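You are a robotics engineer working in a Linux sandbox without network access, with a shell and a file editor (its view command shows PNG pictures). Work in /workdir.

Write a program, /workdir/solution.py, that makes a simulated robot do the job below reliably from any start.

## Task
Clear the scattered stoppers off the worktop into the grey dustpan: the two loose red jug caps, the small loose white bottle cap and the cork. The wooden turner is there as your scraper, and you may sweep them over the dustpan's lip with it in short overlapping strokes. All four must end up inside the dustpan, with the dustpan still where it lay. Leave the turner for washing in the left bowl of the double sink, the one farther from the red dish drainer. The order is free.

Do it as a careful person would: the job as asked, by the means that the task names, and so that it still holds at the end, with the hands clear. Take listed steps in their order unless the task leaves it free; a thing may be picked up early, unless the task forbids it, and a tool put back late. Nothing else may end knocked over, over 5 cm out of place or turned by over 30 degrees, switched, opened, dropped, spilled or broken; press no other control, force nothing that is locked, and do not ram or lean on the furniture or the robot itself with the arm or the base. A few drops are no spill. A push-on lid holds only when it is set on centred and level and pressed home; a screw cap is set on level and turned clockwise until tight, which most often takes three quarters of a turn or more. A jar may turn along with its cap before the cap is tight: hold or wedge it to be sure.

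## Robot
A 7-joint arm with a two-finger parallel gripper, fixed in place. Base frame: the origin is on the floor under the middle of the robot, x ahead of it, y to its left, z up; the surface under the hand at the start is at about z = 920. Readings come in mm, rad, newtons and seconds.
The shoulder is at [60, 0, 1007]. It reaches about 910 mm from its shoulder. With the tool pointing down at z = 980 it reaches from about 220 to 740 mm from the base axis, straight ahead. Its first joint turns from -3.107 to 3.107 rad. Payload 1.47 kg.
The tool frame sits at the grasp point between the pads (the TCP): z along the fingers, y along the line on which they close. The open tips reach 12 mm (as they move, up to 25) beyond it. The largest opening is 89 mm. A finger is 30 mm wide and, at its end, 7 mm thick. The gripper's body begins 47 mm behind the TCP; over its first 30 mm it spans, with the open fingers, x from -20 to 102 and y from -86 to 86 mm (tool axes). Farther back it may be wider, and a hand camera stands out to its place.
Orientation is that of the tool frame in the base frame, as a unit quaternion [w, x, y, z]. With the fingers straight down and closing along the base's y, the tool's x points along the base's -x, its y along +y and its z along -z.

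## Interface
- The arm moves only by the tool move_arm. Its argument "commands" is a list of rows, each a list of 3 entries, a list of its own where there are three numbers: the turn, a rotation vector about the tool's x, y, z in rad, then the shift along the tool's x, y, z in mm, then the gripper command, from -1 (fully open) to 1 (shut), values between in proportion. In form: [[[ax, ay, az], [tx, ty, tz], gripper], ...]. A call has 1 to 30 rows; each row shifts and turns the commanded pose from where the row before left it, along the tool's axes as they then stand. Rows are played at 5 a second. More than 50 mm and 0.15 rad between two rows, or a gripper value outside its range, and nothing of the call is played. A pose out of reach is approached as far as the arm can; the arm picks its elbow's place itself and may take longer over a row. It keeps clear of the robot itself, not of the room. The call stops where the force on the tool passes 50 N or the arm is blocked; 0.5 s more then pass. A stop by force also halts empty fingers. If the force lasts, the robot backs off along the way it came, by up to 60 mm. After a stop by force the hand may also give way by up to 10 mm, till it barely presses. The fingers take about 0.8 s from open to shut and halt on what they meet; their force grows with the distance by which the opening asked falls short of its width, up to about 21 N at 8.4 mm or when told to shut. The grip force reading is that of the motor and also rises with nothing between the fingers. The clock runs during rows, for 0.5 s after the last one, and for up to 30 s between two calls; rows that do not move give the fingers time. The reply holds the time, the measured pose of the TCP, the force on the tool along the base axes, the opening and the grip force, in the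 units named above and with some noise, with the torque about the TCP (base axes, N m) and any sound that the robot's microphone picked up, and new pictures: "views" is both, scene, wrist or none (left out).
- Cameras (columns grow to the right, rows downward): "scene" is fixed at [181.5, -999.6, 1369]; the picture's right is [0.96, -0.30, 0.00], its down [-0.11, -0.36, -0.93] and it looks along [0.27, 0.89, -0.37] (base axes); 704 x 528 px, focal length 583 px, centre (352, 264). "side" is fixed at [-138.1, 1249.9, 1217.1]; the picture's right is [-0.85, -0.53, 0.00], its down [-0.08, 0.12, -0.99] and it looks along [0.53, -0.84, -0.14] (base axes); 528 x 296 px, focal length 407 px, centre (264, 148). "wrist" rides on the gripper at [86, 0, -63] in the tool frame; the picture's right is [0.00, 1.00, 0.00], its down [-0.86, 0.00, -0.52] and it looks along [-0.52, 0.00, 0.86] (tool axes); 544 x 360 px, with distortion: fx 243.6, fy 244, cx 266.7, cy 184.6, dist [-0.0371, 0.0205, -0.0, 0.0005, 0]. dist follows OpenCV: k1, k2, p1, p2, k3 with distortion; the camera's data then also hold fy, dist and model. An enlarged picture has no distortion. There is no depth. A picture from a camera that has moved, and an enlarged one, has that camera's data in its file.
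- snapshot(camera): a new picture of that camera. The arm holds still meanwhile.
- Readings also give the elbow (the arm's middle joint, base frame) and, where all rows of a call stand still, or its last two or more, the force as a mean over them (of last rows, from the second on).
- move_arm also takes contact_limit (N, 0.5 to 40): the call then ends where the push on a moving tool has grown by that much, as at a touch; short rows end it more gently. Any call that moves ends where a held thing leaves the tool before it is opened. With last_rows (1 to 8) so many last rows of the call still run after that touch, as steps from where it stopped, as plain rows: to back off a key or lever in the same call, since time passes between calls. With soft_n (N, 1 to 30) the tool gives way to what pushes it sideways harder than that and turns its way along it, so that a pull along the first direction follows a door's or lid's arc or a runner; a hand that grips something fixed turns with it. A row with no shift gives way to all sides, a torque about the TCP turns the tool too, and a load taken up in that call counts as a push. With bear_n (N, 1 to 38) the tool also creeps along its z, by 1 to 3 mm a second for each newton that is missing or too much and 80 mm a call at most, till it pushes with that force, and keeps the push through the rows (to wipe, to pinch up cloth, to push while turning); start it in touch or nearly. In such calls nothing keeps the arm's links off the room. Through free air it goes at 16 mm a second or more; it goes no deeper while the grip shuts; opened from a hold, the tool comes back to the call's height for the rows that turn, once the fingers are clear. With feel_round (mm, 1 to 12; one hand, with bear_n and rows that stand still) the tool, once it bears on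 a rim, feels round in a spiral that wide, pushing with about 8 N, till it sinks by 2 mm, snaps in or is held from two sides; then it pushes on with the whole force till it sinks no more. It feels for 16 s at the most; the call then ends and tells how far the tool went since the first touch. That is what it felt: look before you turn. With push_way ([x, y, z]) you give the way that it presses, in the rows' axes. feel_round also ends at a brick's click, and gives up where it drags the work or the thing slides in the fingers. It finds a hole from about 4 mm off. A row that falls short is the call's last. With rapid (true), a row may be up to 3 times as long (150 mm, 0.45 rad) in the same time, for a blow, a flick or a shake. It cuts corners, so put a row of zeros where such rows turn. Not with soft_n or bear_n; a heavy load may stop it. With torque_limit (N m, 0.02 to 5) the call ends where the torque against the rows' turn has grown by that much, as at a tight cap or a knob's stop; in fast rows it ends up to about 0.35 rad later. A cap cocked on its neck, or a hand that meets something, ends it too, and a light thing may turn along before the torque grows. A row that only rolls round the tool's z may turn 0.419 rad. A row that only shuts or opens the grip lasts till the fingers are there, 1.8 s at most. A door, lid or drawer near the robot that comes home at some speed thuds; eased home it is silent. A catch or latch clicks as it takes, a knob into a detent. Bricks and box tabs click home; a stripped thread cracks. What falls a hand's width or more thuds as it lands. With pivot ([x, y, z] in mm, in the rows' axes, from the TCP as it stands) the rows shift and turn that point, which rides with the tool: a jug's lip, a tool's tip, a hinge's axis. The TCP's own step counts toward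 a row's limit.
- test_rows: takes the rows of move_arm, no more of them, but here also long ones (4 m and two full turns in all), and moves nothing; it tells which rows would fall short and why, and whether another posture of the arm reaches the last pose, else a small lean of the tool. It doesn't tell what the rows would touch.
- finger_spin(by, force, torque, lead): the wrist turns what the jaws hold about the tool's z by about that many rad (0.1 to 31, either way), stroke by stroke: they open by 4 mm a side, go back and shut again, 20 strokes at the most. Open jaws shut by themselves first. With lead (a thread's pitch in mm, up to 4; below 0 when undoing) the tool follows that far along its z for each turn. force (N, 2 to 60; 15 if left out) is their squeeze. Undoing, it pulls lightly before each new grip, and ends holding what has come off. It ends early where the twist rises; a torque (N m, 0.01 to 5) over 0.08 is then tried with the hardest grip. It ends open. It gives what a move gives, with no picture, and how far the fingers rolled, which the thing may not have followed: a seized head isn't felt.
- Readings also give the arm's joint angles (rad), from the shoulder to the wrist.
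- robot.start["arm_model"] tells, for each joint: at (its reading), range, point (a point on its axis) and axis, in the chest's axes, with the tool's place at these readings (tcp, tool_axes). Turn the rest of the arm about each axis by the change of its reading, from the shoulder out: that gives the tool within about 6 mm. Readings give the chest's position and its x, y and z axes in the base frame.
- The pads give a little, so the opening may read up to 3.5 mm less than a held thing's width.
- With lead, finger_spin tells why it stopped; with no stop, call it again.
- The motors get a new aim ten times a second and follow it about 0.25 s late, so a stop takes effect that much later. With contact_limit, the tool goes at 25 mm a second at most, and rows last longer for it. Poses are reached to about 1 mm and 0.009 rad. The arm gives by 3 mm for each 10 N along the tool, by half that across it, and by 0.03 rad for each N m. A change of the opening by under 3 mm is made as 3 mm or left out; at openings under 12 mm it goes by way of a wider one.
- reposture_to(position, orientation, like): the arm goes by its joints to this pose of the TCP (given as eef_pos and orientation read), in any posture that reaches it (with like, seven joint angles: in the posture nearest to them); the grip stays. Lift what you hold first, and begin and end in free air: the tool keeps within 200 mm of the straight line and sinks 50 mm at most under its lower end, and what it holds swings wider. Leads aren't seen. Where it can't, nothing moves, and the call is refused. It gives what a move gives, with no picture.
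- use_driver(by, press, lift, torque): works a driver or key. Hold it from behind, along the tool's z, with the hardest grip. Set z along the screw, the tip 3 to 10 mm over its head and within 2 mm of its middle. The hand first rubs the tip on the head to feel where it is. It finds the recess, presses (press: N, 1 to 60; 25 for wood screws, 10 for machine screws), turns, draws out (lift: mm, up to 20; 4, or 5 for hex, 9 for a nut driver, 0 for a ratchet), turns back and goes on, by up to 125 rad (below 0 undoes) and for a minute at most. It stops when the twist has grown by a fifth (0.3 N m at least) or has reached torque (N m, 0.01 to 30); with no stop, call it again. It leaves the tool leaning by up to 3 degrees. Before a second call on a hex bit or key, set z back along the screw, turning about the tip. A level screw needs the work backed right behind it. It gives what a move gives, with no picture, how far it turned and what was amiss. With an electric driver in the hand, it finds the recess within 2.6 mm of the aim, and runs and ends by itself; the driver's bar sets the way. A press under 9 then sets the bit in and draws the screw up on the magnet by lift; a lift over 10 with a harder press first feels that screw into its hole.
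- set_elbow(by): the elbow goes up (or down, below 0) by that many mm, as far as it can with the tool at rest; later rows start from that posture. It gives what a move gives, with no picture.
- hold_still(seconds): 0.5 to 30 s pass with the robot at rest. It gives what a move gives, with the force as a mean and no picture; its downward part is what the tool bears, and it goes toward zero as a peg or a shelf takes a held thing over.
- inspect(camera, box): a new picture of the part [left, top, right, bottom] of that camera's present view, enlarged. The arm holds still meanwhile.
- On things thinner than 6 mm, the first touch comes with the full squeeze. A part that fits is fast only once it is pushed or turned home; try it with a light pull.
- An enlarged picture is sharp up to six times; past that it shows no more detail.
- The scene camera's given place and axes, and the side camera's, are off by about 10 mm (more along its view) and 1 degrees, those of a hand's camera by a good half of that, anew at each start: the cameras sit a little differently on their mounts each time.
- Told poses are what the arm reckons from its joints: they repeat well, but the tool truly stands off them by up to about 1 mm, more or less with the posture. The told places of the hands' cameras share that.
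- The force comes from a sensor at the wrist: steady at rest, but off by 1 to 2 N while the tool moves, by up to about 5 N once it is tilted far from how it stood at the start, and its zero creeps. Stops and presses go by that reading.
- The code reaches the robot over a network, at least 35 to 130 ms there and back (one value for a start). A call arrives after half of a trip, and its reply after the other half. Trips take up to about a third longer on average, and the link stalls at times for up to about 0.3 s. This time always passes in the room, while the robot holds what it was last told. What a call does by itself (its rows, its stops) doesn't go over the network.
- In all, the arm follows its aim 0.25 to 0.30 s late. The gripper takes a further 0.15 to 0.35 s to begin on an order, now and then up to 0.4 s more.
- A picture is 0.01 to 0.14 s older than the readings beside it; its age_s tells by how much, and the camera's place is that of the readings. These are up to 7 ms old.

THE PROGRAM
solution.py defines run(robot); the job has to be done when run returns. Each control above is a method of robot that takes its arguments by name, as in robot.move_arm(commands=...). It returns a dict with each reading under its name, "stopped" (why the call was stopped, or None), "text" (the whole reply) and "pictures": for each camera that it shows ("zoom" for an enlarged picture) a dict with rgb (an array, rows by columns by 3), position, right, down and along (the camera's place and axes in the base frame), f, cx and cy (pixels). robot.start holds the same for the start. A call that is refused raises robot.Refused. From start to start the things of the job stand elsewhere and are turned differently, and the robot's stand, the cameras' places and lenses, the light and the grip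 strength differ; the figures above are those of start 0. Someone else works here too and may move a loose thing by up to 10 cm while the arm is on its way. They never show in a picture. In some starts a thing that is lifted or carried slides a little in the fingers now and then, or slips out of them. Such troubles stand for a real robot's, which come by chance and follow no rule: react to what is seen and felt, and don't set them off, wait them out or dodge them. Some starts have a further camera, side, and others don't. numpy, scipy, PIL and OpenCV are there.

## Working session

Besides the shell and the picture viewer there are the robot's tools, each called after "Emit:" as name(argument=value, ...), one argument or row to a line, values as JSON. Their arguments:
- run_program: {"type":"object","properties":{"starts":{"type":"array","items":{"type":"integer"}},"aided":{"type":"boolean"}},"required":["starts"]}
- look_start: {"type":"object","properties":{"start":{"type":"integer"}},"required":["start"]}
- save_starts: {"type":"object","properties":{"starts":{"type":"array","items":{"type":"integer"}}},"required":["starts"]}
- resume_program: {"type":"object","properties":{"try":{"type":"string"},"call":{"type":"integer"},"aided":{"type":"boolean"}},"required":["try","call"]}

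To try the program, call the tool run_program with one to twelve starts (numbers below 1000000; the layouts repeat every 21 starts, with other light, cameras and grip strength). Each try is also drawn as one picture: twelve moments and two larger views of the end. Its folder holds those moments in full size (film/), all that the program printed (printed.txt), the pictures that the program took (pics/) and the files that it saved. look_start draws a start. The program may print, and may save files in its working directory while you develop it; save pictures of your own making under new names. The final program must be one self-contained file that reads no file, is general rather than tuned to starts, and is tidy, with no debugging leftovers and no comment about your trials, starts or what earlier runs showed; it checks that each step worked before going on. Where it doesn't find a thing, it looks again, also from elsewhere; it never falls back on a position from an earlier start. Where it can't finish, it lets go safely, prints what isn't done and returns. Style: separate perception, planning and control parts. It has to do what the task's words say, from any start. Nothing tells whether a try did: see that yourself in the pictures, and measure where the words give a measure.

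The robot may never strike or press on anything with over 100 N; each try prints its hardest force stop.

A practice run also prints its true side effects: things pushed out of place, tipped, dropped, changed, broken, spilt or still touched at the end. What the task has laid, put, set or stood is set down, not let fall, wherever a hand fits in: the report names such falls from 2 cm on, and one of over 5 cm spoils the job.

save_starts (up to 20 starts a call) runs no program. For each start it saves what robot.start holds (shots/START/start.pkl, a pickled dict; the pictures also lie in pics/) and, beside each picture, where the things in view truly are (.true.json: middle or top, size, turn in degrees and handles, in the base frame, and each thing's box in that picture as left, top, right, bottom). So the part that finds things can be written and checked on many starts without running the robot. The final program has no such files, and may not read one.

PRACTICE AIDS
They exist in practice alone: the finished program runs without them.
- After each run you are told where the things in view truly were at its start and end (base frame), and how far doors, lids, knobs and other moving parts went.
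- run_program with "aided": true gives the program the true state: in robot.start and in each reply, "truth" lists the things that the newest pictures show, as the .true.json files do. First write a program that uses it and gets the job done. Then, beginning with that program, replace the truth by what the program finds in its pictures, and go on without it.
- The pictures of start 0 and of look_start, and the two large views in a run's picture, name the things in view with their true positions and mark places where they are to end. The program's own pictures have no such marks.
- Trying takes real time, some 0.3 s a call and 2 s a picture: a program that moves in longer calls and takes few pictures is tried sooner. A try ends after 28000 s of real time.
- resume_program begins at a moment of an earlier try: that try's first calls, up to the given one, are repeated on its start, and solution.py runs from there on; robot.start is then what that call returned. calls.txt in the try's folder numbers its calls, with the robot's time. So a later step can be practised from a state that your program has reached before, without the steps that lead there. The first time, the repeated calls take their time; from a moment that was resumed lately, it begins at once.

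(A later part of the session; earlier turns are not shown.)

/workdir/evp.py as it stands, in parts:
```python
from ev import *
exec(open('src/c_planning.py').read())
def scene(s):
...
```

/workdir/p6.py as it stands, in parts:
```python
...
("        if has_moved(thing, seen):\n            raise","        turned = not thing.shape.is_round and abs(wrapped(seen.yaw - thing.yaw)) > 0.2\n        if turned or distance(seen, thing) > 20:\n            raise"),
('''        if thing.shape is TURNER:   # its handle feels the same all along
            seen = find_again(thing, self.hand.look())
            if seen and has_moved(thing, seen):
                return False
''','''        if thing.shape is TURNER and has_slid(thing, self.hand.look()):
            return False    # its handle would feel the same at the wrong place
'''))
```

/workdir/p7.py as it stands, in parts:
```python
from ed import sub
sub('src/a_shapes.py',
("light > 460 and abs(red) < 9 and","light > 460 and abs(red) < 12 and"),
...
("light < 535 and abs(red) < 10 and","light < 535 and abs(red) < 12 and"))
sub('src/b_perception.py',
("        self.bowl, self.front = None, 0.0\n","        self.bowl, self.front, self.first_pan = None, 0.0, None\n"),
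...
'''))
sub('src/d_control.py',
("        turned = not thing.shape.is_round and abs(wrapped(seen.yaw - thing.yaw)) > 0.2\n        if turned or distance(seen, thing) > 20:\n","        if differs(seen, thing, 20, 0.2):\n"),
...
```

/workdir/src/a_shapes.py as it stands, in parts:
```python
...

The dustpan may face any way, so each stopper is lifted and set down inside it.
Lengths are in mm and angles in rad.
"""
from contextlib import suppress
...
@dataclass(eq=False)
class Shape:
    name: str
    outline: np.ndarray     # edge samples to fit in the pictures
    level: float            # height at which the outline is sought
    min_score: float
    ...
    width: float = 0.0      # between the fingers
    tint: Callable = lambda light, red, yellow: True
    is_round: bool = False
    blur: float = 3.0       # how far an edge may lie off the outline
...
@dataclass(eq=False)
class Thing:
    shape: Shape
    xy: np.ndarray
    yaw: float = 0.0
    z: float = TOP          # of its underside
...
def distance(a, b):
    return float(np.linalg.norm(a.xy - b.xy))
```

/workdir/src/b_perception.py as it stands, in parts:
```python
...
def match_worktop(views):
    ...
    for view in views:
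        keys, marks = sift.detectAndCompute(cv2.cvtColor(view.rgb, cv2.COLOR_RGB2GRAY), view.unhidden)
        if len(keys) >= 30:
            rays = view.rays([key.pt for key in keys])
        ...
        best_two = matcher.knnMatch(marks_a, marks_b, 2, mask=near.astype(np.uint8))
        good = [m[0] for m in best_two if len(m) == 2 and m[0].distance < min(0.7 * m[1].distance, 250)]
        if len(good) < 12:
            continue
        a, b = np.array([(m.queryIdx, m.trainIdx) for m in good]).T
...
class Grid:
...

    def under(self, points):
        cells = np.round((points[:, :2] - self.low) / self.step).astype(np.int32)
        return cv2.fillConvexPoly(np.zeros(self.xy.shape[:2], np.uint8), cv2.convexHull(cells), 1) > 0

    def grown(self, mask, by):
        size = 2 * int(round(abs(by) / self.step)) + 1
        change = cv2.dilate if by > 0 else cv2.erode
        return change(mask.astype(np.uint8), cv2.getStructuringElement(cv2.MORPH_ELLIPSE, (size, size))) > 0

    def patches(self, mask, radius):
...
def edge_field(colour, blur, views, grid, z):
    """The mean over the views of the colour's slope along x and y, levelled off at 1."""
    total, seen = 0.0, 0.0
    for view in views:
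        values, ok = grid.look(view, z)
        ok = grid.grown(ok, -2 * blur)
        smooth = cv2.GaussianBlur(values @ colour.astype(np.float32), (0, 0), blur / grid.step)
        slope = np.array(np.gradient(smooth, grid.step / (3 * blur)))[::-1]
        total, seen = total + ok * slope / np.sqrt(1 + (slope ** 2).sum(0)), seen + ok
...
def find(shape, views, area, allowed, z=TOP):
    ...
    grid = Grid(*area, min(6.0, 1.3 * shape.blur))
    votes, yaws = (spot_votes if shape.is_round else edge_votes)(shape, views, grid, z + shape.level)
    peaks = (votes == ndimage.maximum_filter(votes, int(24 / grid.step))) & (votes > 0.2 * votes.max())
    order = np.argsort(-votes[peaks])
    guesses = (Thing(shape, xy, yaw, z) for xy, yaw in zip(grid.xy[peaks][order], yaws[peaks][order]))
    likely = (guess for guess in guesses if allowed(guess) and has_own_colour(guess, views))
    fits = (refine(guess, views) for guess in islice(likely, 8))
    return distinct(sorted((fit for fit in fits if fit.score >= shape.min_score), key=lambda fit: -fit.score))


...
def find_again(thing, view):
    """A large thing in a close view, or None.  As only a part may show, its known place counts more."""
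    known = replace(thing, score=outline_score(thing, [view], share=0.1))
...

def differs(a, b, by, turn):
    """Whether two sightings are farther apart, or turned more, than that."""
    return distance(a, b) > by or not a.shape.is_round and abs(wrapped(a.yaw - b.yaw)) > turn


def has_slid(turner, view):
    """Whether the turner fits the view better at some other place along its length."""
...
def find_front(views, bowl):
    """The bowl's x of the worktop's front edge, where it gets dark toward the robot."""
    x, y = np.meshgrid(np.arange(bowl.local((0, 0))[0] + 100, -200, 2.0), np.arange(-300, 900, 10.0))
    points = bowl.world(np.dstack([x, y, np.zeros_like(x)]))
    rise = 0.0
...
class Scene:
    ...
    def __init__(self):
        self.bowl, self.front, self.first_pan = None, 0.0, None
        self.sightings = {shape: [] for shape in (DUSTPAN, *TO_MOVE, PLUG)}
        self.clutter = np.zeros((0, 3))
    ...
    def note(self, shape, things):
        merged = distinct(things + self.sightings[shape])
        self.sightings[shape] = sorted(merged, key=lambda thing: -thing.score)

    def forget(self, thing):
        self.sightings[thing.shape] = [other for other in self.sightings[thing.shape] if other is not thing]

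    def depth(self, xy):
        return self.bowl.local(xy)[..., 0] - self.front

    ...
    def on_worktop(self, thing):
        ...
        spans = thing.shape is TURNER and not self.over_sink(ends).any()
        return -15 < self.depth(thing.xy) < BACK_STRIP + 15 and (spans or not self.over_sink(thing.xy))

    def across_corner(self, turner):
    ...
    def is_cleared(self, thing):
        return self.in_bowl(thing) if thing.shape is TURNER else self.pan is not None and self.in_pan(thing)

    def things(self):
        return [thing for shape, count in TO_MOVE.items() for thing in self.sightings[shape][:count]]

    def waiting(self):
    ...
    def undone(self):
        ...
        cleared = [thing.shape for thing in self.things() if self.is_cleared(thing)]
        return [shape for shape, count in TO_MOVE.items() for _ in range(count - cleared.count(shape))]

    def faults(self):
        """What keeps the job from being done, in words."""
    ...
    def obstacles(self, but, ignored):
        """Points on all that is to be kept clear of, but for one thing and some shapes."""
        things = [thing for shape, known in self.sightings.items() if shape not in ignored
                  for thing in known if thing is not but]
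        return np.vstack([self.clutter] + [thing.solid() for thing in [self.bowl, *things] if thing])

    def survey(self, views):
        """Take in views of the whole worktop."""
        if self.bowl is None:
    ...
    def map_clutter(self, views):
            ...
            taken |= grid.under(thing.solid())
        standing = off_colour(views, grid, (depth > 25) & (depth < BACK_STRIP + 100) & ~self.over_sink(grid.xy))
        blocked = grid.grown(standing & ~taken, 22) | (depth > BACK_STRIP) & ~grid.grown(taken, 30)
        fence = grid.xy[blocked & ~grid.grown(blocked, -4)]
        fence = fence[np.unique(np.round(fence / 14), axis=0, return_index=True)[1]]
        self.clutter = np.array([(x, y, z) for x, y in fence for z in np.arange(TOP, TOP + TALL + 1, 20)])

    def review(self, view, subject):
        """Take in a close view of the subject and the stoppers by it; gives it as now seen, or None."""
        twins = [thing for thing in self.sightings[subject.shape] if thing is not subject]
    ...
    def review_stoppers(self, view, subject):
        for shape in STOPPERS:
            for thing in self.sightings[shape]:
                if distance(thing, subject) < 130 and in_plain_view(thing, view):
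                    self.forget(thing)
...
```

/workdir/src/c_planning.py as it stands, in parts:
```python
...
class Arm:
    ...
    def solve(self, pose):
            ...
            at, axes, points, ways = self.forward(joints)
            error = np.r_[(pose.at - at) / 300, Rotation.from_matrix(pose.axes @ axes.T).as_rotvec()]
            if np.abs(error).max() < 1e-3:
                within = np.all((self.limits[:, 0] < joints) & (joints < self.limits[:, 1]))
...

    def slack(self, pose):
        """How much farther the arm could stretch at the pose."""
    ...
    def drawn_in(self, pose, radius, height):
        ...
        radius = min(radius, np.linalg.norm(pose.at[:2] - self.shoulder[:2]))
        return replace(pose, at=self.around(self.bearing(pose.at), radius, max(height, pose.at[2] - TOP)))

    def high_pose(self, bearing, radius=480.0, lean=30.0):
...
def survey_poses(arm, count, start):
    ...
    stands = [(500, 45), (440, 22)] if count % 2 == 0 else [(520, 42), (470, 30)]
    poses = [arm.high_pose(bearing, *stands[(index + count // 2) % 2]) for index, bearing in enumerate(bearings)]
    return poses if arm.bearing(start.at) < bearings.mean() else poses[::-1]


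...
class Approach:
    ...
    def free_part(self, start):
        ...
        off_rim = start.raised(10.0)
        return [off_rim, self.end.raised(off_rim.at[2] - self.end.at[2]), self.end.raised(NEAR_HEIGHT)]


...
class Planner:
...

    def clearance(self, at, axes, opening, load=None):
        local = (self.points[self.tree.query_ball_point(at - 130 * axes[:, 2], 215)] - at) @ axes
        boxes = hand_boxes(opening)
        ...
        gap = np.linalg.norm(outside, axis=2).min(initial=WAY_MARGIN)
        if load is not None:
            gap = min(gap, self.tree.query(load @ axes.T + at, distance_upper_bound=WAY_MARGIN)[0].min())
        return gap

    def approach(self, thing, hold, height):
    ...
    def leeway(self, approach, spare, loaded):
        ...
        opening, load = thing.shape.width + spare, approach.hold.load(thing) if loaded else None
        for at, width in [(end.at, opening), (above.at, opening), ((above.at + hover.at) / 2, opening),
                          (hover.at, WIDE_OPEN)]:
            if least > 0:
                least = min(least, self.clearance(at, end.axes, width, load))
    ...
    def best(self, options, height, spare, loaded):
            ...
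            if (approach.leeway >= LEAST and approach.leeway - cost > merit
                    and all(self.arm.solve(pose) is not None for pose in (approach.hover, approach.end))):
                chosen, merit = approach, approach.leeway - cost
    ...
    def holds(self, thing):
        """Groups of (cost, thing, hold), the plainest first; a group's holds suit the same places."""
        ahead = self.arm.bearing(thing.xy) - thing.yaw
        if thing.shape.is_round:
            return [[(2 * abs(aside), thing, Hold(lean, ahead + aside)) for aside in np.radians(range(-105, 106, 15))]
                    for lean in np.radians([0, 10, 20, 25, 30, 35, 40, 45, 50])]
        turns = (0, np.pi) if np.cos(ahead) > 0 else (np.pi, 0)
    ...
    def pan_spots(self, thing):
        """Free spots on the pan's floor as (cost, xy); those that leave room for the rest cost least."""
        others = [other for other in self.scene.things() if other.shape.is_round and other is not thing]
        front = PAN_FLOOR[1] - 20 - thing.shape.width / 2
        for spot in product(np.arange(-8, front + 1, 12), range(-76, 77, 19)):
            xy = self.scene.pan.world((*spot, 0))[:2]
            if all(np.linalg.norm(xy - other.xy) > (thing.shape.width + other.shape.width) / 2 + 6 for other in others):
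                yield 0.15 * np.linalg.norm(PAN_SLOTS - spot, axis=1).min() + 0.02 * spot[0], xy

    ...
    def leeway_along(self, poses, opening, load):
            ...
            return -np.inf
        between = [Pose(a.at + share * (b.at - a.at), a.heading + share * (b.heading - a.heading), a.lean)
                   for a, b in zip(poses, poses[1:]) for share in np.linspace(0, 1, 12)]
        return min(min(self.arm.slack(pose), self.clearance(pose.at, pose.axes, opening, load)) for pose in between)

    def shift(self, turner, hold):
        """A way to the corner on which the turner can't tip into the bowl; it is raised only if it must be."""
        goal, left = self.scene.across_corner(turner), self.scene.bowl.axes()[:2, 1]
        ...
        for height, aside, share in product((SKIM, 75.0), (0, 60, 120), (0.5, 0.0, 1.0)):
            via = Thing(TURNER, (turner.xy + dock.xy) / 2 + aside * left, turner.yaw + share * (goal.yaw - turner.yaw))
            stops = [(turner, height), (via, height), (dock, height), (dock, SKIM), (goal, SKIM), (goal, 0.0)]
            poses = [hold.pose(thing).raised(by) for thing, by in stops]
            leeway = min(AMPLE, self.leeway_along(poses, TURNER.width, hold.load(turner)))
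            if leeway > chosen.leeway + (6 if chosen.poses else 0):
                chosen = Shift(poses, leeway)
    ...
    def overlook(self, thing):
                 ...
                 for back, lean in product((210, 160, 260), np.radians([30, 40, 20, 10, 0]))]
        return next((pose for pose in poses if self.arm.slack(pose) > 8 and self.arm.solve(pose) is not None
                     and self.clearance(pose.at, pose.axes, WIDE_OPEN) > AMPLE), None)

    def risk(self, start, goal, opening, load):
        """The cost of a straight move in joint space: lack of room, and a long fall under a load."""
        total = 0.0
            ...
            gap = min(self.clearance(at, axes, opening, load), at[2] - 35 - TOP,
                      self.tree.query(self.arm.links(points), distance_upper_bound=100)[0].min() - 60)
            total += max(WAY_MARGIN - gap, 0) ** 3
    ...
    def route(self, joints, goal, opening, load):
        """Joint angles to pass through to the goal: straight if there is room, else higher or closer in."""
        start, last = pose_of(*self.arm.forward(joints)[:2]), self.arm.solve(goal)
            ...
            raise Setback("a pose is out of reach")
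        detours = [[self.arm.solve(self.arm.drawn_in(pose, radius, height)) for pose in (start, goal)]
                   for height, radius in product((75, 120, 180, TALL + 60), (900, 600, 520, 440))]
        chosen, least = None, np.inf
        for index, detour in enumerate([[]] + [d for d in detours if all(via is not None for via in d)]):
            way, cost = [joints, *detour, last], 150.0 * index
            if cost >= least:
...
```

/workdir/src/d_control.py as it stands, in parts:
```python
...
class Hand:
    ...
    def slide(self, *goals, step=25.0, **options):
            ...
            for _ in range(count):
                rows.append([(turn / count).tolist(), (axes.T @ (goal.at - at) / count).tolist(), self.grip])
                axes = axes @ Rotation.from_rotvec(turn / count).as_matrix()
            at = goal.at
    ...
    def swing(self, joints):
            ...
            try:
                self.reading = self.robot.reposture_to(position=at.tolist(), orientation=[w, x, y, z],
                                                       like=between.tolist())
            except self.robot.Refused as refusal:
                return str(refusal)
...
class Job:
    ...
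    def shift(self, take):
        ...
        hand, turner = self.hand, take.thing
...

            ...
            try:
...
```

```bash
cd /workdir && rm -rf src_v3 && cp -r src src_v3 && cat > p8.py <<'EOF'
from ed import sub
sub('src/a_shapes.py',
('''The dustpan may face any way, so each stopper is lifted and set down inside it.
Lengths are in mm and angles in rad.
''','''The hand camera looks the worktop over, and known outlines are fitted to its pictures.
The dustpan may face any way, so each stopper is lifted and set down inside it.  The
turner is slid across the bowl's corner, where the fingers get well round its handle,
and is lowered from there to the bowl's floor.

Parts: shapes, perception, planning, control.  Lengths are in mm and angles in rad.
'''),
('''class Shape:
    name: str
''','''class Shape:
    """A kind of thing, in its own axes with z = 0 at its underside."""
    name: str
'''),
("    tint: Callable = lambda light, red, yellow: True\n","    tint: Callable = lambda light, red, yellow: True    # test for the colour of its middle\n"),
('''class Thing:
    shape: Shape
''','''class Thing:
    """A shape at a place."""
    shape: Shape
'''),
('''    return float(np.linalg.norm(a.xy - b.xy))
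''','''    return float(np.linalg.norm(a.xy - b.xy))


def differs(a, b, shift, turn):
    """Whether two things' places differ by more than that shift or that turn."""
    return distance(a, b) > shift or not a.shape.is_round and abs(wrapped(a.yaw - b.yaw)) > turn
'''))
sub('src/b_perception.py',
('''def differs(a, b, by, turn):
    """Whether two sightings are farther apart, or turned more, than that."""
    return distance(a, b) > by or not a.shape.is_round and abs(wrapped(a.yaw - b.yaw)) > turn


''',''),
('''        keys, marks = sift.detectAndCompute(cv2.cvtColor(view.rgb, cv2.COLOR_RGB2GRAY), view.unhidden)
''','''        grey = cv2.cvtColor(view.rgb, cv2.COLOR_RGB2GRAY)
        keys, marks = sift.detectAndCompute(grey, view.unhidden)
'''),
('''        good = [m[0] for m in best_two if len(m) == 2 and m[0].distance < min(0.7 * m[1].distance, 250)]
''','''        good = [m[0] for m in best_two
                if len(m) == 2 and m[0].distance < min(0.7 * m[1].distance, 250)]
'''),
('''    def under(self, points):
        cells = np.round((points[:, :2] - self.low) / self.step).astype(np.int32)
        return cv2.fillConvexPoly(np.zeros(self.xy.shape[:2], np.uint8), cv2.convexHull(cells), 1) > 0
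''','''    def under(self, points):
        """The cells under the hull of the points."""
        hull = cv2.convexHull(np.round((points[:, :2] - self.low) / self.step).astype(np.int32))
        return cv2.fillConvexPoly(np.zeros(self.xy.shape[:2], np.uint8), hull, 1) > 0
'''),
('''        change = cv2.dilate if by > 0 else cv2.erode
        return change(mask.astype(np.uint8), cv2.getStructuringElement(cv2.MORPH_ELLIPSE, (size, size))) > 0
''','''        brush = cv2.getStructuringElement(cv2.MORPH_ELLIPSE, (size, size))
        return (cv2.dilate if by > 0 else cv2.erode)(mask.astype(np.uint8), brush) > 0
'''),
('''    total, seen = 0.0, 0.0
    for view in views:
        values, ok = grid.look(view, z)
        ok = grid.grown(ok, -shape.width / 2)
        spot = cv2.GaussianBlur(values @ shape.outline[0, 3].astype(np.float32), (0, 0), 0.35 * radius)
''','''    colour = shape.outline[0, 3].astype(np.float32)
    total, seen = 0.0, 0.0
    for view in views:
        values, ok = grid.look(view, z)
        ok = grid.grown(ok, -shape.width / 2)
        spot = cv2.GaussianBlur(values @ colour, (0, 0), 0.35 * radius)
'''),
('''    votes, yaws = (spot_votes if shape.is_round else edge_votes)(shape, views, grid, z + shape.level)
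    peaks = (votes == ndimage.maximum_filter(votes, int(24 / grid.step))) & (votes > 0.2 * votes.max())
    order = np.argsort(-votes[peaks])
    guesses = (Thing(shape, xy, yaw, z) for xy, yaw in zip(grid.xy[peaks][order], yaws[peaks][order]))
    likely = (guess for guess in guesses if allowed(guess) and has_own_colour(guess, views))
    fits = (refine(guess, views) for guess in islice(likely, 8))
    return distinct(sorted((fit for fit in fits if fit.score >= shape.min_score), key=lambda fit: -fit.score))
''','''    vote = spot_votes if shape.is_round else edge_votes
    votes, yaws = vote(shape, views, grid, z + shape.level)
    peaks = votes == ndimage.maximum_filter(votes, int(24 / grid.step))
    peaks &= votes > 0.2 * votes.max()
    order = np.argsort(-votes[peaks])
    guesses = (Thing(shape, xy, yaw, z)
               for xy, yaw in zip(grid.xy[peaks][order], yaws[peaks][order]))
    likely = (guess for guess in guesses if allowed(guess) and has_own_colour(guess, views))
    fits = (refine(guess, views) for guess in islice(likely, 8))
    return distinct(ranked(fit for fit in fits if fit.score >= shape.min_score))


def ranked(things):
    return sorted(things, key=lambda thing: -thing.score)
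'''),
('"""A large thing in a close view, or None.  As only a part may show, its known place counts more."""',
 '"""A large thing in a close view, or None.  Only a part may show, so its known place is favoured."""'.replace('Only a part may show, so its known place is favoured.','Little may show, so its known place is favoured.')),
('''    x, y = np.meshgrid(np.arange(bowl.local((0, 0))[0] + 100, -200, 2.0), np.arange(-300, 900, 10.0))
''','''    robot_x = bowl.local((0, 0))[0]
    x, y = np.meshgrid(np.arange(robot_x + 100, -200, 2.0), np.arange(-300, 900, 10.0))
'''),
('''        self.bowl, self.front, self.first_pan = None, 0.0, None
''','''        self.bowl = None
        self.front = 0.0        # the bowl's x of the worktop's front edge
        self.first_pan = None   # the dustpan as it lay when first seen
'''),
('''        merged = distinct(things + self.sightings[shape])
        self.sightings[shape] = sorted(merged, key=lambda thing: -thing.score)
''','''        """Add sightings; they replace the old ones that they overlap."""
        self.sightings[shape] = ranked(distinct(things + self.sightings[shape]))
'''),
('''        self.sightings[thing.shape] = [other for other in self.sightings[thing.shape] if other is not thing]

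    def depth(self, xy):
''','''        if thing in self.sightings[thing.shape]:
            self.sightings[thing.shape].remove(thing)

    def depth(self, xy):
        """How far a point lies behind the worktop's front edge."""
'''),
('''        return -15 < self.depth(thing.xy) < BACK_STRIP + 15 and (spans or not self.over_sink(thing.xy))
''','''        borne = spans or not self.over_sink(thing.xy)
        return borne and -15 < self.depth(thing.xy) < BACK_STRIP + 15
'''),
('''        return self.in_bowl(thing) if thing.shape is TURNER else self.pan is not None and self.in_pan(thing)

    def things(self):
        return [thing for shape, count in TO_MOVE.items() for thing in self.sightings[shape][:count]]
''','''        if thing.shape is TURNER:
            return self.in_bowl(thing)
        return self.pan is not None and self.in_pan(thing)

    def things(self):
        """The surest sightings of the stoppers and the turner."""
        return [thing for shape, count in TO_MOVE.items()
                for thing in self.sightings[shape][:count]]
'''),
('''        return [shape for shape, count in TO_MOVE.items() for _ in range(count - cleared.count(shape))]
''','''        return [shape for shape, count in TO_MOVE.items()
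                for _ in range(count - cleared.count(shape))]
'''),
('''        things = [thing for shape, known in self.sightings.items() if shape not in ignored
                  for thing in known if thing is not but]
        return np.vstack([self.clutter] + [thing.solid() for thing in [self.bowl, *things] if thing])
''','''        solids = [thing.solid() for shape, known in self.sightings.items() if shape not in ignored
                  for thing in known if thing is not but]
        return np.vstack([self.clutter, *solids] + ([self.bowl.solid()] if self.bowl else []))
'''),
('"""Take in views of the whole worktop."""','"""Take in views of the whole worktop; older sightings now rank last."""'),
('''        standing = off_colour(views, grid, (depth > 25) & (depth < BACK_STRIP + 100) & ~self.over_sink(grid.xy))
''','''        worktop = (depth > 25) & (depth < BACK_STRIP + 100) & ~self.over_sink(grid.xy)
        standing = off_colour(views, grid, worktop)
'''),
('''        self.clutter = np.array([(x, y, z) for x, y in fence for z in np.arange(TOP, TOP + TALL + 1, 20)])
''','''        heights = np.arange(TOP, TOP + TALL + 1, 20)
        self.clutter = np.array([(x, y, z) for x, y in fence for z in heights]).reshape(-1, 3)
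'''),
('"""Take in a close view of the subject and the stoppers by it; gives it as now seen, or None."""','"""Take in a close view of the subject; gives it as now seen, or None."""'),
('''        for shape in STOPPERS:
            for thing in self.sightings[shape]:
''','''        """Seek the stoppers round the subject anew."""
        for shape in STOPPERS:
            for thing in list(self.sightings[shape]):
'''))
sub('src/c_planning.py',
('''            error = np.r_[(pose.at - at) / 300, Rotation.from_matrix(pose.axes @ axes.T).as_rotvec()]
''','''            turn = Rotation.from_matrix(pose.axes @ axes.T).as_rotvec()
            error = np.r_[(pose.at - at) / 300, turn]
'''),
('''    def slack(self, pose):''','''    def reaches(self, *poses):
        return all(self.solve(pose) is not None for pose in poses)

    def slack(self, pose):'''),
('''        return replace(pose, at=self.around(self.bearing(pose.at), radius, max(height, pose.at[2] - TOP)))
''','''        height = max(height, pose.at[2] - TOP)
        return replace(pose, at=self.around(self.bearing(pose.at), radius, height))
'''),
('''    poses = [arm.high_pose(bearing, *stands[(index + count // 2) % 2]) for index, bearing in enumerate(bearings)]
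''','''    poses = [arm.high_pose(bearing, *stands[(index + count // 2) % 2])
             for index, bearing in enumerate(bearings)]
'''),
('''        return [off_rim, self.end.raised(off_rim.at[2] - self.end.at[2]), self.end.raised(NEAR_HEIGHT)]
''','''        over_end = self.end.raised(off_rim.at[2] - self.end.at[2])
        return [off_rim, over_end, self.end.raised(NEAR_HEIGHT)]
'''),
('''    def clearance(self, at, axes, opening, load=None):
''','''    def gap_to(self, points, limit):
        return self.tree.query(points, distance_upper_bound=limit)[0].min()

    def clearance(self, at, axes, opening, load=None):
        """The room round the hand and its load, up to the margin that is wanted."""
'''),
('''        if load is not None:
            gap = min(gap, self.tree.query(load @ axes.T + at, distance_upper_bound=WAY_MARGIN)[0].min())
        return gap
''','''        return gap if load is None else min(gap, self.gap_to(load @ axes.T + at, WAY_MARGIN))
'''),
('''        for at, width in [(end.at, opening), (above.at, opening), ((above.at + hover.at) / 2, opening),
                          (hover.at, WIDE_OPEN)]:
''','''        for at, width in [(end.at, opening), (above.at, opening),
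                          ((above.at + hover.at) / 2, opening), (hover.at, WIDE_OPEN)]:
'''),
("all(self.arm.solve(pose) is not None for pose in (approach.hover, approach.end))):","self.arm.reaches(approach.hover, approach.end)):"),
('''"""Groups of (cost, thing, hold), the plainest first; a group's holds suit the same places."""''','''"""Groups of (cost, thing, hold), plainest first; a group's holds suit the same places."""'''),
('''            return [[(2 * abs(aside), thing, Hold(lean, ahead + aside)) for aside in np.radians(range(-105, 106, 15))]
''','''            asides = np.radians(range(-105, 106, 15))
            return [[(2 * abs(aside), thing, Hold(lean, ahead + aside)) for aside in asides]
'''),
('''        """Free spots on the pan's floor as (cost, xy); those that leave room for the rest cost least."""
        others = [other for other in self.scene.things() if other.shape.is_round and other is not thing]
''','''        """Free spots on the pan's floor as (cost, xy); those that leave most room cost least."""
        taken = [(other.xy, (thing.shape.width + other.shape.width) / 2 + 6)
                 for other in self.scene.things() if other.shape.is_round and other is not thing]
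'''),
("            if all(np.linalg.norm(xy - other.xy) > (thing.shape.width + other.shape.width) / 2 + 6 for other in others):\n",
 "            if all(np.linalg.norm(xy - middle) > radius for middle, radius in taken):\n"),
('''        if thing.shape.is_round:
            return [(cost + 1.5 * abs(aside), Thing(thing.shape, xy, self.arm.bearing(xy) + aside - hold.turn), hold)
                    for (cost, xy), aside in product(self.pan_spots(thing), np.radians(range(-80, 81, 20)))]
        return [(0.03 * np.hypot(x, y) + 4 * abs(turn),
                 Thing(TURNER, self.scene.bowl.world((x, y, 0))[:2], thing.yaw + turn, BOWL_FLOOR), hold)
                for x, y in product(range(-60, 41, 20), repeat=2) for turn in np.radians(range(-90, 91, 15))]

    def put(self, thing, hold):
''','''        if thing.shape.is_round:
            for cost, xy in self.pan_spots(thing):
                for aside in np.radians(range(-80, 81, 20)):
                    yaw = self.arm.bearing(xy) + aside - hold.turn
                    yield cost + 1.5 * abs(aside), Thing(thing.shape, xy, yaw), hold
        else:
            for x, y in product(range(-60, 41, 20), repeat=2):
                xy = self.scene.bowl.world((x, y, 0))[:2]
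                for turn in np.radians(range(-90, 91, 15)):
                    cost = 0.03 * np.hypot(x, y) + 4 * abs(turn)
                    yield cost, Thing(TURNER, xy, thing.yaw + turn, BOWL_FLOOR), hold

    def put(self, thing, hold):
        """How to set the thing down where it belongs."""
'''),
('''        between = [Pose(a.at + share * (b.at - a.at), a.heading + share * (b.heading - a.heading), a.lean)
                   for a, b in zip(poses, poses[1:]) for share in np.linspace(0, 1, 12)]
        return min(min(self.arm.slack(pose), self.clearance(pose.at, pose.axes, opening, load)) for pose in between)
''','''        between = [Pose(at, heading, a.lean) for a, b in zip(poses, poses[1:]) for at, heading
                   in zip(np.linspace(a.at, b.at, 12), np.linspace(a.heading, b.heading, 12))]
        return min(min(self.arm.slack(pose), self.clearance(pose.at, pose.axes, opening, load))
                   for pose in between)
'''),
('''"""A way to the corner on which the turner can't tip into the bowl; it is raised only if it must be."""''','''"""A way to the corner on which the turner can't tip into the bowl, and stays low if it can."""'''.replace(", and stays low if it can","; low if it may be")),
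('''            via = Thing(TURNER, (turner.xy + dock.xy) / 2 + aside * left, turner.yaw + share * (goal.yaw - turner.yaw))
            stops = [(turner, height), (via, height), (dock, height), (dock, SKIM), (goal, SKIM), (goal, 0.0)]
''','''            via = Thing(TURNER, (turner.xy + dock.xy) / 2 + aside * left,
                        turner.yaw + share * (goal.yaw - turner.yaw))
            stops = [(turner, height), (via, height), (dock, height),
                     (dock, SKIM), (goal, SKIM), (goal, 0.0)]
'''),
('''        return next((pose for pose in poses if self.arm.slack(pose) > 8 and self.arm.solve(pose) is not None
''','''        return next((pose for pose in poses if self.arm.slack(pose) > 8 and self.arm.reaches(pose)
'''),
('"""The cost of a straight move in joint space: lack of room, and a long fall under a load."""','"""The cost of a straight move in joint space: lack of room, and height under a load."""'),
("self.tree.query(self.arm.links(points), distance_upper_bound=100)[0].min() - 60)","self.gap_to(self.arm.links(points), 100) - 60)"),
('"""Joint angles to pass through to the goal: straight if there is room, else higher or closer in."""','"""Joint angles that lead to the goal: straight if there is room, else higher or closer."""'),
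('''        detours = [[self.arm.solve(self.arm.drawn_in(pose, radius, height)) for pose in (start, goal)]
                   for height, radius in product((75, 120, 180, TALL + 60), (900, 600, 520, 440))]
        chosen, least = None, np.inf
        for index, detour in enumerate([[]] + [d for d in detours if all(via is not None for via in d)]):
''','''        detours = [[]]
        for height, radius in product((75, 120, 180, TALL + 60), (900, 600, 520, 440)):
            vias = [self.arm.solve(self.arm.drawn_in(end, radius, height)) for end in (start, goal)]
            if all(via is not None for via in vias):
                detours.append(vias)
        chosen, least = None, np.inf
        for index, detour in enumerate(detours):
'''))
sub('src/d_control.py',
('''                rows.append([(turn / count).tolist(), (axes.T @ (goal.at - at) / count).tolist(), self.grip])
''','''                shift = axes.T @ (goal.at - at)
                rows.append([(turn / count).tolist(), (shift / count).tolist(), self.grip])
'''),
('''                self.reading = self.robot.reposture_to(position=at.tolist(), orientation=[w, x, y, z],
                                                       like=between.tolist())
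''','''                self.reading = self.robot.reposture_to(
                    position=at.tolist(), orientation=[w, x, y, z], like=between.tolist())
'''),
('''"""Slide the turner across the bowl's corner: the hold that it gives lying flat is too slight to lift it by."""''','''"""Slide the turner across the bowl's corner; lying flat, it gives too slight a hold."""'''),
('''"""Lift the thing, deliver it and look at it there; if it can't be delivered, put it back."""''','''"""Lift the thing, deliver it and look at it there; failing that, put it back."""'''),
("        for _ in range(3):\n","        for _ in range(TRIES):\n"),
("    def work(self):\n","    def work(self):\n        \"\"\"Move one thing after another; where none can be moved or one is missing, look again.\"\"\"\n"),
('''        """Have a last close look into the pan."""''','''        """Have a last close look into the pan; tells whether all is done."""'''))
EOF
python p8.py && awk 'length>100{print FILENAME":"FNR": "$0}' src/*.py; cat src/*.py > solution.py; python -c "import solution"; export OMP_NUM_THREADS=1; timeout 500 python evp.py | sort -n | cut -c1-250
```

```text
21 r L10 16/16 a0/0 @64,-38 w1:28,1:28|r L20 16/16 a0/0 @64,38 w1:28,1:28|w L20 16/13 a-30/40 @4,-57 w1:28,1:28|c L30 16/14 a0/20 @4,38 w1:28,1:28|S L0 al28 a-11 16/16 h2|t L0 10/16 a75/77 @-20,20 w1:28,1:28  2s
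22 r L10 16/16 a-15/0 @64,-57 w1:28,1:24|r L25 16/15 a0/0 @64,38 w1:28,1:28|w L10 16/12 a0/-60 @4,-57 w1:28,3:17|c L40 16/11 a-15/0 @88,76 w1:19,1:28|S L0 al28 a-22 16/16 h2|t L0 10/16 a65/71 @0,0 w1:28,1:28  4s
23 r L0 16/16 a0/0 @64,57 w1:28,3:28|r L10 16/16 a30/-20 @40,0 w1:28,3:28|w L10 16/13 a0/-80 @-8,57 w3:21,3:20|c L20 16/16 a0/0 @64,-57 w1:20,1:28|S L0 al28 a-18 16/16 h2|t L0 10/16 a74/78 @-40,20 w3:28,1:28  3s
24 r L0 16/16 a0/-20 @64,-38 w1:28,1:28|r L0 16/14 a0/-60 @76,19 w1:28,1:28|w L10 16/14 a0/40 @16,-57 w1:28,1:28|c L10 16/16 a0/0 @28,38 w1:28,1:28|S L0 al28 a-88 16/16 h2|t L0 10/16 a68/72 @-20,20 w1:28,1:28  2s
25 r L0 16/16 a0/0 @64,-38 w1:28,1:28|r L0 16/15 a0/-40 @28,38 w1:28,1:28|w L0 16/13 a0/-40 @16,-57 w1:20,1:28|c L10 16/16 a0/-40 @76,57 w1:28,1:28|S L0 al28 a29 16/16 h2|t L0 10/16 a77/81 @-20,0 w1:28,1:28  2s
26 r L10 16/16 a0/0 @52,57 w1:28,3:28|r L20 16/14 a0/0 @52,-19 w1:26,1:28|w L35 16/15 a-45/0 @88,-57 w1:28,1:28|c L10 16/11 a0/40 @4,57 w1:28,1:28|S L0 al28 a-7 16/16 h2|t L0 10/16 a70/76 @-40,0 w1:28,1:28  4s
27 r L0 16/16 a0/-40 @76,-76 w1:28,1:26|r L10 16/14 a0/0 @64,-19 w1:28,1:28|w L20 16/16 a0/-20 @64,38 w1:28,1:28|c L20 16/15 a0/60 @16,-57 w1:28,1:25|S L0 al28 a82 16/16 h2|t L0 10/16 a70/76 @-40,0 w1:18,1:28  2s
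28 r L0 16/16 a15/-20 @64,38 w1:28,1:28|r L0 16/13 a0/40 @76,-38 w1:28,3:27|w L10 16/14 a0/-40 @16,57 w1:28,1:28|c L10 16/15 a0/0 @28,-57 w1:28,1:28|S L0 al28 a1 16/16 h2|t L0 10/16 a71/76 @-20,-0 w3:20,1:28  2s
29 r L0 16/16 a0/0 @64,-38 w1:28,1:28|r L0 16/16 a0/0 @64,38 w1:28,1:28|w L10 16/14 a0/-20 @16,-57 w1:28,1:28|c L25 16/15 a30/-60 @16,57 w1:28,3:28|S L0 al28 a80 16/16 h2|t L0 10/16 a75/77 @-20,20 w1:28,1:28  2s
30 r L0 16/16 a0/0 @52,38 w1:28,3:28|r L0 16/16 a0/40 @16,-38 w1:28,3:26|w L10 16/16 a0/0 @76,-38 w1:28,1:28|c L0 16/14 a30/20 @4,38 w1:23,1:23|S L0 al28 a-15 16/16 h2|t L0 10/16 a72/77 @-20,0 w1:28,1:28  2s
31 r L0 16/16 a0/0 @52,38 w1:28,3:28|r L0 16/14 a0/40 @4,-38 w1:28,3:14|w L10 16/15 a0/20 @64,-38 w3:22,1:28|c L20 16/13 a0/-40 @76,-76 w1:28,3:28|S L0 al28 a-28 16/16 h2|t L0 10/16 a75/80 @-40,-0 w1:28,1:28  2s
32 r L25 16/13 a0/0 @52,38 w1:28,1:28|r L45 16/15 a0/0 @76,-38 w1:28,1:24|w L20 16/7 a-45/40 @4,57 w1:28,3:10|c L30 16/6 a0/20 @28,-19 w3:7,1:28|S L0 al28 a-11 16/16 h2|t L0 10/16 a68/72 @-20,20 w1:28,1:28  5s
33 r L0 16/16 a0/0 @64,38 w1:28,1:28|r L0 16/13 a0/60 @4,38 w1:28,1:28|w L10 16/15 a0/0 @64,-38 w1:28,3:27|c L20 16/13 a0/-60 @16,-57 w3:28,3:25|S L0 al28 a-3 16/16 h2|t L0 10/16 a71/77 @-20,0 w3:14,1:28  2s
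34 r L0 16/16 a0/0 @64,-38 w1:28,1:28|r L0 16/15 a0/-40 @76,19 w1:28,1:28|w L10 16/14 a0/60 @16,-57 w1:28,1:28|c L10 16/16 a0/0 @40,57 w1:28,1:28|S L0 al28 a3 16/16 h2|t L0 10/16 a70/74 @-20,20 w1:28,1:28  2s
35 r L0 16/12 a0/0 @28,-57 w1:28,3:23|r L20 16/16 a0/0 @64,38 w1:13,1:28|w L10 16/13 a0/-20 @76,-38 w1:28,1:28|c L10 16/11 a45/-40 @4,19 w1:28,3:14|S L0 al28 a-4 16/16 h2|t L0 10/16 a70/75 @-20,0 w1:12,1:28  4s
36 r L20 16/16 a0/0 @64,-38 w1:28,1:28|r L35 16/14 a0/0 @76,19 w1:28,1:28|w L50 16/10 a45/20 @64,76 w1:28,1:28|c L10 16/7 a0/0 @28,-76 w1:28,3:16|S L0 al28 a-84 16/16 h2|t L0 10/16 a70/75 @-20,-0 w3:7,1:28  5s
37 r L0 16/16 a0/0 @64,-38 w1:28,1:28|r L0 16/16 a0/40 @64,38 w1:28,1:28|w L10 16/14 a0/0 @16,-57 w1:28,1:28|c L0 16/14 a0/-20 @16,57 w1:28,3:28|S L0 al28 a-25 16/16 h2|t L0 10/16 a70/74 @-20,20 w1:20,1:28  1s
38 r L0 16/16 a0/20 @76,57 w1:28,3:24|r L10 16/16 a0/0 @64,-38 w3:19,1:28|w L10 16/14 a0/0 @28,38 w1:28,1:28|c L20 16/15 a0/0 @16,-57 w1:28,1:28|S L0 al28 a26 16/16 h2|t L0 10/16 a57/66 @-20,0 w1:28,1:28  2s
39 r L0 16/16 a0/0 @64,38 w1:28,1:28|r L0 16/16 a0/-40 @64,-38 w1:28,1:28|w L0 16/16 a0/0 @4,38 w1:28,1:28|c L10 16/16 a0/20 @16,-57 w1:28,1:27|S L0 al28 a34 16/16 h2|t L0 10/16 a71/77 @-20,-0 w1:28,1:28  1s
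40 r L0 16/15 a0/0 @76,-57 w1:28,1:28|r L10 16/16 a0/0 @76,19 w1:18,1:28|w L20 16/16 a0/60 @16,-57 w1:28,1:28|c L20 16/16 a0/0 @40,57 w1:28,1:28|S L0 al28 a-26 16/16 h2|t L0 10/16 a69/75 @-20,0 w1:28,1:28  2s
41 r L0 16/16 a-30/0 @64,38 w1:28,3:28|r L10 16/15 a-15/-60 @4,38 w3:28,3:26|w L10 16/16 a0/0 @64,-19 w1:28,1:28|c L20 16/15 a0/-20 @28,-57 w1:28,3:28|S L0 al28 a11 16/16 h2|t L0 10/16 a68/72 @-20,20 w3:20,1:28  2s
```

```bash
cd /workdir && cat src/d_control.py
```

```text
# ----------------------------------------------------------------------------
# Control
# ----------------------------------------------------------------------------

BUMP = 8.0              # N; ends a move on which nothing should be met
TOUCH = 4.0             # N; ends the last stretch of a descent
TRIES = 3               # at one thing, before the next has its turn
MAX_SURVEYS = 6
MAX_STEPS = 60


class Hand:
    """Moves the robot and keeps its latest readings."""

    def __init__(self, robot):
        self.robot, self.reading, self.arm = robot, robot.start, Arm(robot.start)
        self.mount, self.grip = np.zeros(6), -1.0
        self.load = None    # the held thing's surface in tool axes

    @property
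    def pose(self):
        return pose_of(*tool_frame(self.reading))

    @property
    def joints(self):
        return np.array(self.reading["joint angles"], float)

    @property
    def opening(self):
        return self.reading["gripper_width"]

    def look(self):
        picture = self.robot.snapshot(camera="wrist")["pictures"]["wrist"]
        return View(picture, self.reading, self.mount, self.load)

    def play(self, rows, **options):
        self.reading = self.robot.move_arm(commands=rows, **options)
        return self.reading["stopped"]

    def open_to(self, opening):
        self.grip = float(np.clip(1 - 2 * opening / WIDE_OPEN, -1, 1))
        self.play([[[0.0] * 3, [0.0] * 3, self.grip]])

    def slide(self, *goals, step=25.0, **options):
        """Go in straight lines through the goals; tells why, if that is stopped."""
        (at, axes), rows = tool_frame(self.reading), []
        for goal in goals:
            turn = Rotation.from_matrix(axes.T @ goal.axes).as_rotvec()
            count = 1 + int(max(np.linalg.norm(goal.at - at) / step, np.linalg.norm(turn) / 0.1))
            for _ in range(count):
                shift = axes.T @ (goal.at - at)
                rows.append([(turn / count).tolist(), (shift / count).tolist(), self.grip])
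                axes = axes @ Rotation.from_rotvec(turn / count).as_matrix()
            at = goal.at
        for first in range(0, len(rows), 30):
            if self.play(rows[first:first + 30], **options):
                break
        return self.reading["stopped"]

    def swing(self, joints):
        """Go straight in joint space; tells why, if that is stopped or refused."""
        count = 1 + int(np.abs(joints - self.joints).max() / 1.2)
        for between in np.linspace(self.joints, joints, count + 1)[1:]:
            at, axes = self.arm.forward(between)[:2]
            x, y, z, w = Rotation.from_matrix(axes).as_quat().tolist()
            try:
                self.reading = self.robot.reposture_to(
                    position=at.tolist(), orientation=[w, x, y, z], like=between.tolist())
            except self.robot.Refused as refusal:
                return str(refusal)
            if self.reading["stopped"]:
                break
        return self.reading["stopped"]

    def lower(self, approach):
        """Go down the approach till something is touched; gives how far over its end that was."""
        if not (self.slide(*approach.free_part(self.pose), step=28.0)
                or self.slide(approach.end.raised(LAST_STRETCH), contact_limit=BUMP)):
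            self.slide(approach.end.raised(-8.0), step=2.0, contact_limit=TOUCH)
        return self.pose.at[2] - approach.end.at[2]

    def rise(self, approach, goal):
        """Come straight up out of the approach, and go on to the goal."""
        here = self.pose
        return self.slide(here.raised(max(approach.above.at[2] - here.at[2], 0)), goal)

    def holds(self, thing):
        return 0.5 * thing.shape.width < self.opening < thing.shape.width + 18


class Job:
    """The steps of the job, each checked before the next is begun."""

    def __init__(self, robot):
        self.hand, self.scene = Hand(robot), Scene()
        self.arm = self.hand.arm
        self.surveys = 0
        self.stuck = 0      # steps that failed since the last one that worked
        self.setbacks = 0   # likewise, but with those that were met within a step

    def planner(self, thing=None, ignored=()):
        """After setbacks it makes its choices with some whim, so as not to repeat them."""
        return Planner(self.arm, self.scene, thing, 3.0 * np.clip(self.setbacks - 1, 0, 4), ignored)

    def plan(self, step, thing, *details):
        """Plan a step with the thing; where there is no other room, the hand may brush stoppers."""
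        for ignored in ((), STOPPERS):
            if plan := step(self.planner(thing, ignored), thing, *details):
                return plan
        raise Setback(f"there is no room for the hand with the {thing.shape.name}")

    def travel(self, goal):
        hand = self.hand
        here = hand.pose
        if np.linalg.norm(here.at - goal.at) < 12 and np.abs(here.axes - goal.axes).max() < 0.05:
            return
        for joints in self.planner().route(hand.joints, goal, hand.opening, hand.load):
            if np.abs(joints - hand.joints).max() > 0.02 and (stop := hand.swing(joints)):
                raise Setback(f"the arm did not get through: {stop}")

    def survey(self):
        """Look over the whole worktop, each time from other places."""
        poses, views = survey_poses(self.arm, self.surveys, self.hand.pose), []
        self.surveys += 1
        for pose in poses:
            try:
                self.travel(pose)
            except Setback:
                continue
            views.append(self.hand.look())
        if len(views) < 3:
            raise Setback("the worktop could not be looked over")
        if self.scene.bowl is None:
            self.hand.mount = calibrate(views)
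        self.scene.survey(views)

    def locate(self, thing):
        """The thing as it is now seen, from here or else from higher up."""
        seen = self.scene.review(self.hand.look(), thing)
        if seen is None and (pose := self.planner().overlook(thing)):
            self.travel(pose)
            seen = self.scene.review(self.hand.look(), thing)
        if seen is None:
            raise Setback(f"the {thing.shape.name} is not where it was expected")
        return seen

    def recheck(self, thing):
        """Look whether the thing is where it was thought to be; gives it as now seen."""
        seen = self.locate(thing)
        if differs(seen, thing, 20, 0.2):
            raise Setback(f"the {thing.shape.name} has moved")
        return seen

    def line_up(self, approach):
        self.travel(approach.hover)
        return approach

    def take(self, thing):
        """Shut the fingers on the thing, with their tips just over what it lies on."""
        hand, name = self.hand, thing.shape.name
        first = self.planner(thing).take(thing)
        if pose := first.hover if first else self.planner().overlook(thing):
            self.travel(pose)
        thing = self.recheck(thing)
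        take = self.line_up(self.plan(Planner.take, thing))
        opening, lean = thing.shape.width + TAKE_SPARE, take.hold.lean
        hand.open_to(opening)
        swing_down = tip_depth(thing.shape.width, lean) + TIP_GAP - tip_depth(opening, lean)
        height = hand.lower(take) + swing_down
        if height < 5:
            hand.slide(take.end.raised(max(height, -2.0)))
            if self.pinch(thing):
                return take
            hand.open_to(opening)
        hand.rise(take, take.hover)
        raise Setback(f"the fingers did not get round the {name}")

    def pinch(self, thing):
        """Shut the fingers; tells whether they have the thing as planned."""
        if thing.shape is TURNER and has_slid(thing, self.hand.look()):
            return False    # its handle would feel the same at the wrong place
        self.hand.open_to(0)
        return self.hand.holds(thing)

    def shift(self, take):
        """Slide the turner across the bowl's corner; lying flat, it gives too slight a hold."""
        hand, turner = self.hand, take.thing
        shift = self.plan(Planner.shift, turner, take.hold)
        self.scene.forget(turner)
        stop = hand.slide(*shift.poses, contact_limit=BUMP)
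        if stop and hand.holds(turner):
            hand.slide(hand.pose.raised(take.end.at[2] - hand.pose.at[2]), contact_limit=TOUCH)
        self.scene.note(TURNER, [take.hold.under(hand.pose, TURNER)])
        hand.open_to(TURNER.width + RELEASE_SPARE)
        hand.slide(hand.pose.raised(CARRY_HEIGHT))
        if stop:
            raise Setback(f"the turner did not get to the bowl's corner: {stop}")

    def lift(self, take):
        self.scene.forget(take.thing)
        self.hand.load = take.hold.load(take.thing)
        if take.thing.shape.is_round:
            self.hand.rise(take, self.planner().approach(take.thing, take.hold, CARRY_HEIGHT).hover)

    def check_hold(self, take):
        """If the thing has left the fingers, look under the hand for it."""
        hand, shape = self.hand, take.thing.shape
        hand.open_to(0)
        if not hand.holds(take.thing):
            hand.load = None
            hand.open_to(WIDE_OPEN)
            with suppress(Setback):
                self.locate(take.hold.under(hand.pose, shape))
            raise Setback(f"the {shape.name} slipped out of the fingers")

    def put(self, put):
        """Set the held thing down, and let go once it is felt to stand."""
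        hand, thing = self.hand, put.thing
        height = hand.lower(put)
        if not hand.holds(thing) or height > 25:
            hand.rise(put, put.hover)
            raise Setback(f"the {thing.shape.name} did not get down to its place")
        hand.open_to(max(hand.opening, thing.shape.width) + RELEASE_SPARE)
        hand.load = None
        self.scene.note(thing.shape, [thing])
        hand.rise(put, put.hover)
        hand.open_to(WIDE_OPEN)
        return thing

    def deliver(self, take):
        """Bring the held thing to where it belongs."""
        thing = take.thing
        if thing.shape.is_round:
            self.line_up(self.plan(Planner.put, thing, take.hold))
            self.recheck(self.scene.pan)
        put = self.plan(Planner.put, thing, take.hold)
        return self.put(self.line_up(put) if thing.shape.is_round else put)

    def carry(self, take):
        """Lift the thing, deliver it and look at it there; failing that, put it back."""
        thing = take.thing
        self.lift(take)
        for _ in range(TRIES):
            self.check_hold(take)
            try:
                placed = self.deliver(take)
            except Setback as setback:
                self.count(setback)
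                continue
            if not self.scene.is_cleared(self.locate(placed)):
                raise Setback(f"the {thing.shape.name} did not stay where it was put")
            return
        self.check_hold(take)
        self.travel(take.hover)
        self.put(take)
        raise Setback(f"the {thing.shape.name} was put back")

    def let_go(self):
        """Set down whatever is held right where the hand is."""
        hand = self.hand
        if hand.load is not None:
            start = hand.pose
            hand.slide(start.raised(BOWL_FLOOR - start.at[2]), step=3.0, contact_limit=TOUCH)
            hand.open_to(hand.opening + RELEASE_SPARE)
            hand.load = None
            hand.slide(start)

    def count(self, setback):
        print(f"Setback: {setback}.")
        self.setbacks += 1

    def confirm(self):
        """Have a last close look into the pan; tells whether all is done."""
        pose = self.planner().overlook(self.scene.pan)
        if pose is None:
            raise Setback("there is no room to look into the dustpan")
        self.travel(pose)
        self.locate(self.scene.pan)
        return not self.scene.undone()

    def work(self):
        """Move one thing after another; where none can be moved or one is missing, look again."""
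        hand, scene = self.hand, self.scene
        for _ in range(MAX_STEPS):
            waiting = scene.waiting()
            try:
                if hand.grip > -1:
                    hand.open_to(WIDE_OPEN)
                if self.stuck < TRIES * len(waiting):
                    take = self.take(waiting[self.stuck // TRIES])
                    (self.shift if scene.needs_shift(take.thing) else self.carry)(take)
                    self.stuck = self.setbacks = 0
                elif self.stuck < TRIES and not scene.undone():
                    if self.confirm():
                        return
                elif self.surveys < MAX_SURVEYS:
                    self.stuck = 0
                    self.survey()
                else:
                    return
            except Setback as setback:
                self.count(setback)
                self.stuck += 1
                self.let_go()

    def finish(self):
        """Free the hand, bring it clear of everything and tell what is left undone."""
        self.let_go()
        try:
            self.travel(self.arm.high_pose(np.clip(self.arm.bearing(self.hand.pose.at), -1.2, 1.4)))
        except Setback as setback:
            self.count(setback)
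        faults = self.scene.faults()
        for fault in faults:
            print(f"Not done: {fault}.")
        if not faults:
            print("Done: the stoppers are in the dustpan and the turner is in the left sink bowl.")


def run(robot):
    job = Job(robot)
    try:
        job.work()
    finally:
        job.finish()
```

```bash
cd /workdir && ls && wc -l solution.py src/*.py && cat src/*.py | diff - solution.py && echo same
```

```text
brief.py
dev_survey.py
dev_tail.py
dev_x.py
dev_x2.py
dev_x3.py
ed.py
ev.py
ev1.py
evp.py
kin.py
lay.py
lk.py
mont.py
mounts.pkl
p1.py
p2.py
p3.py
p4.py
p5.py
p6.py
p7.py
p8.py
per.py
pics
runs
shots
showlog.py
solution.py
src
src_v1
src_v2
src_v3
start0
summ.py
t1.py
t10.py
t11.py
t12.py
t2.py
t3.py
t4.py
t5.py
t6.py
t7.py
t8.py
t9.py
tools.py
v
  1341 solution.py
   220 src/a_shapes.py
   444 src/b_perception.py
   350 src/c_planning.py
   327 src/d_control.py
  2682 total
same
```

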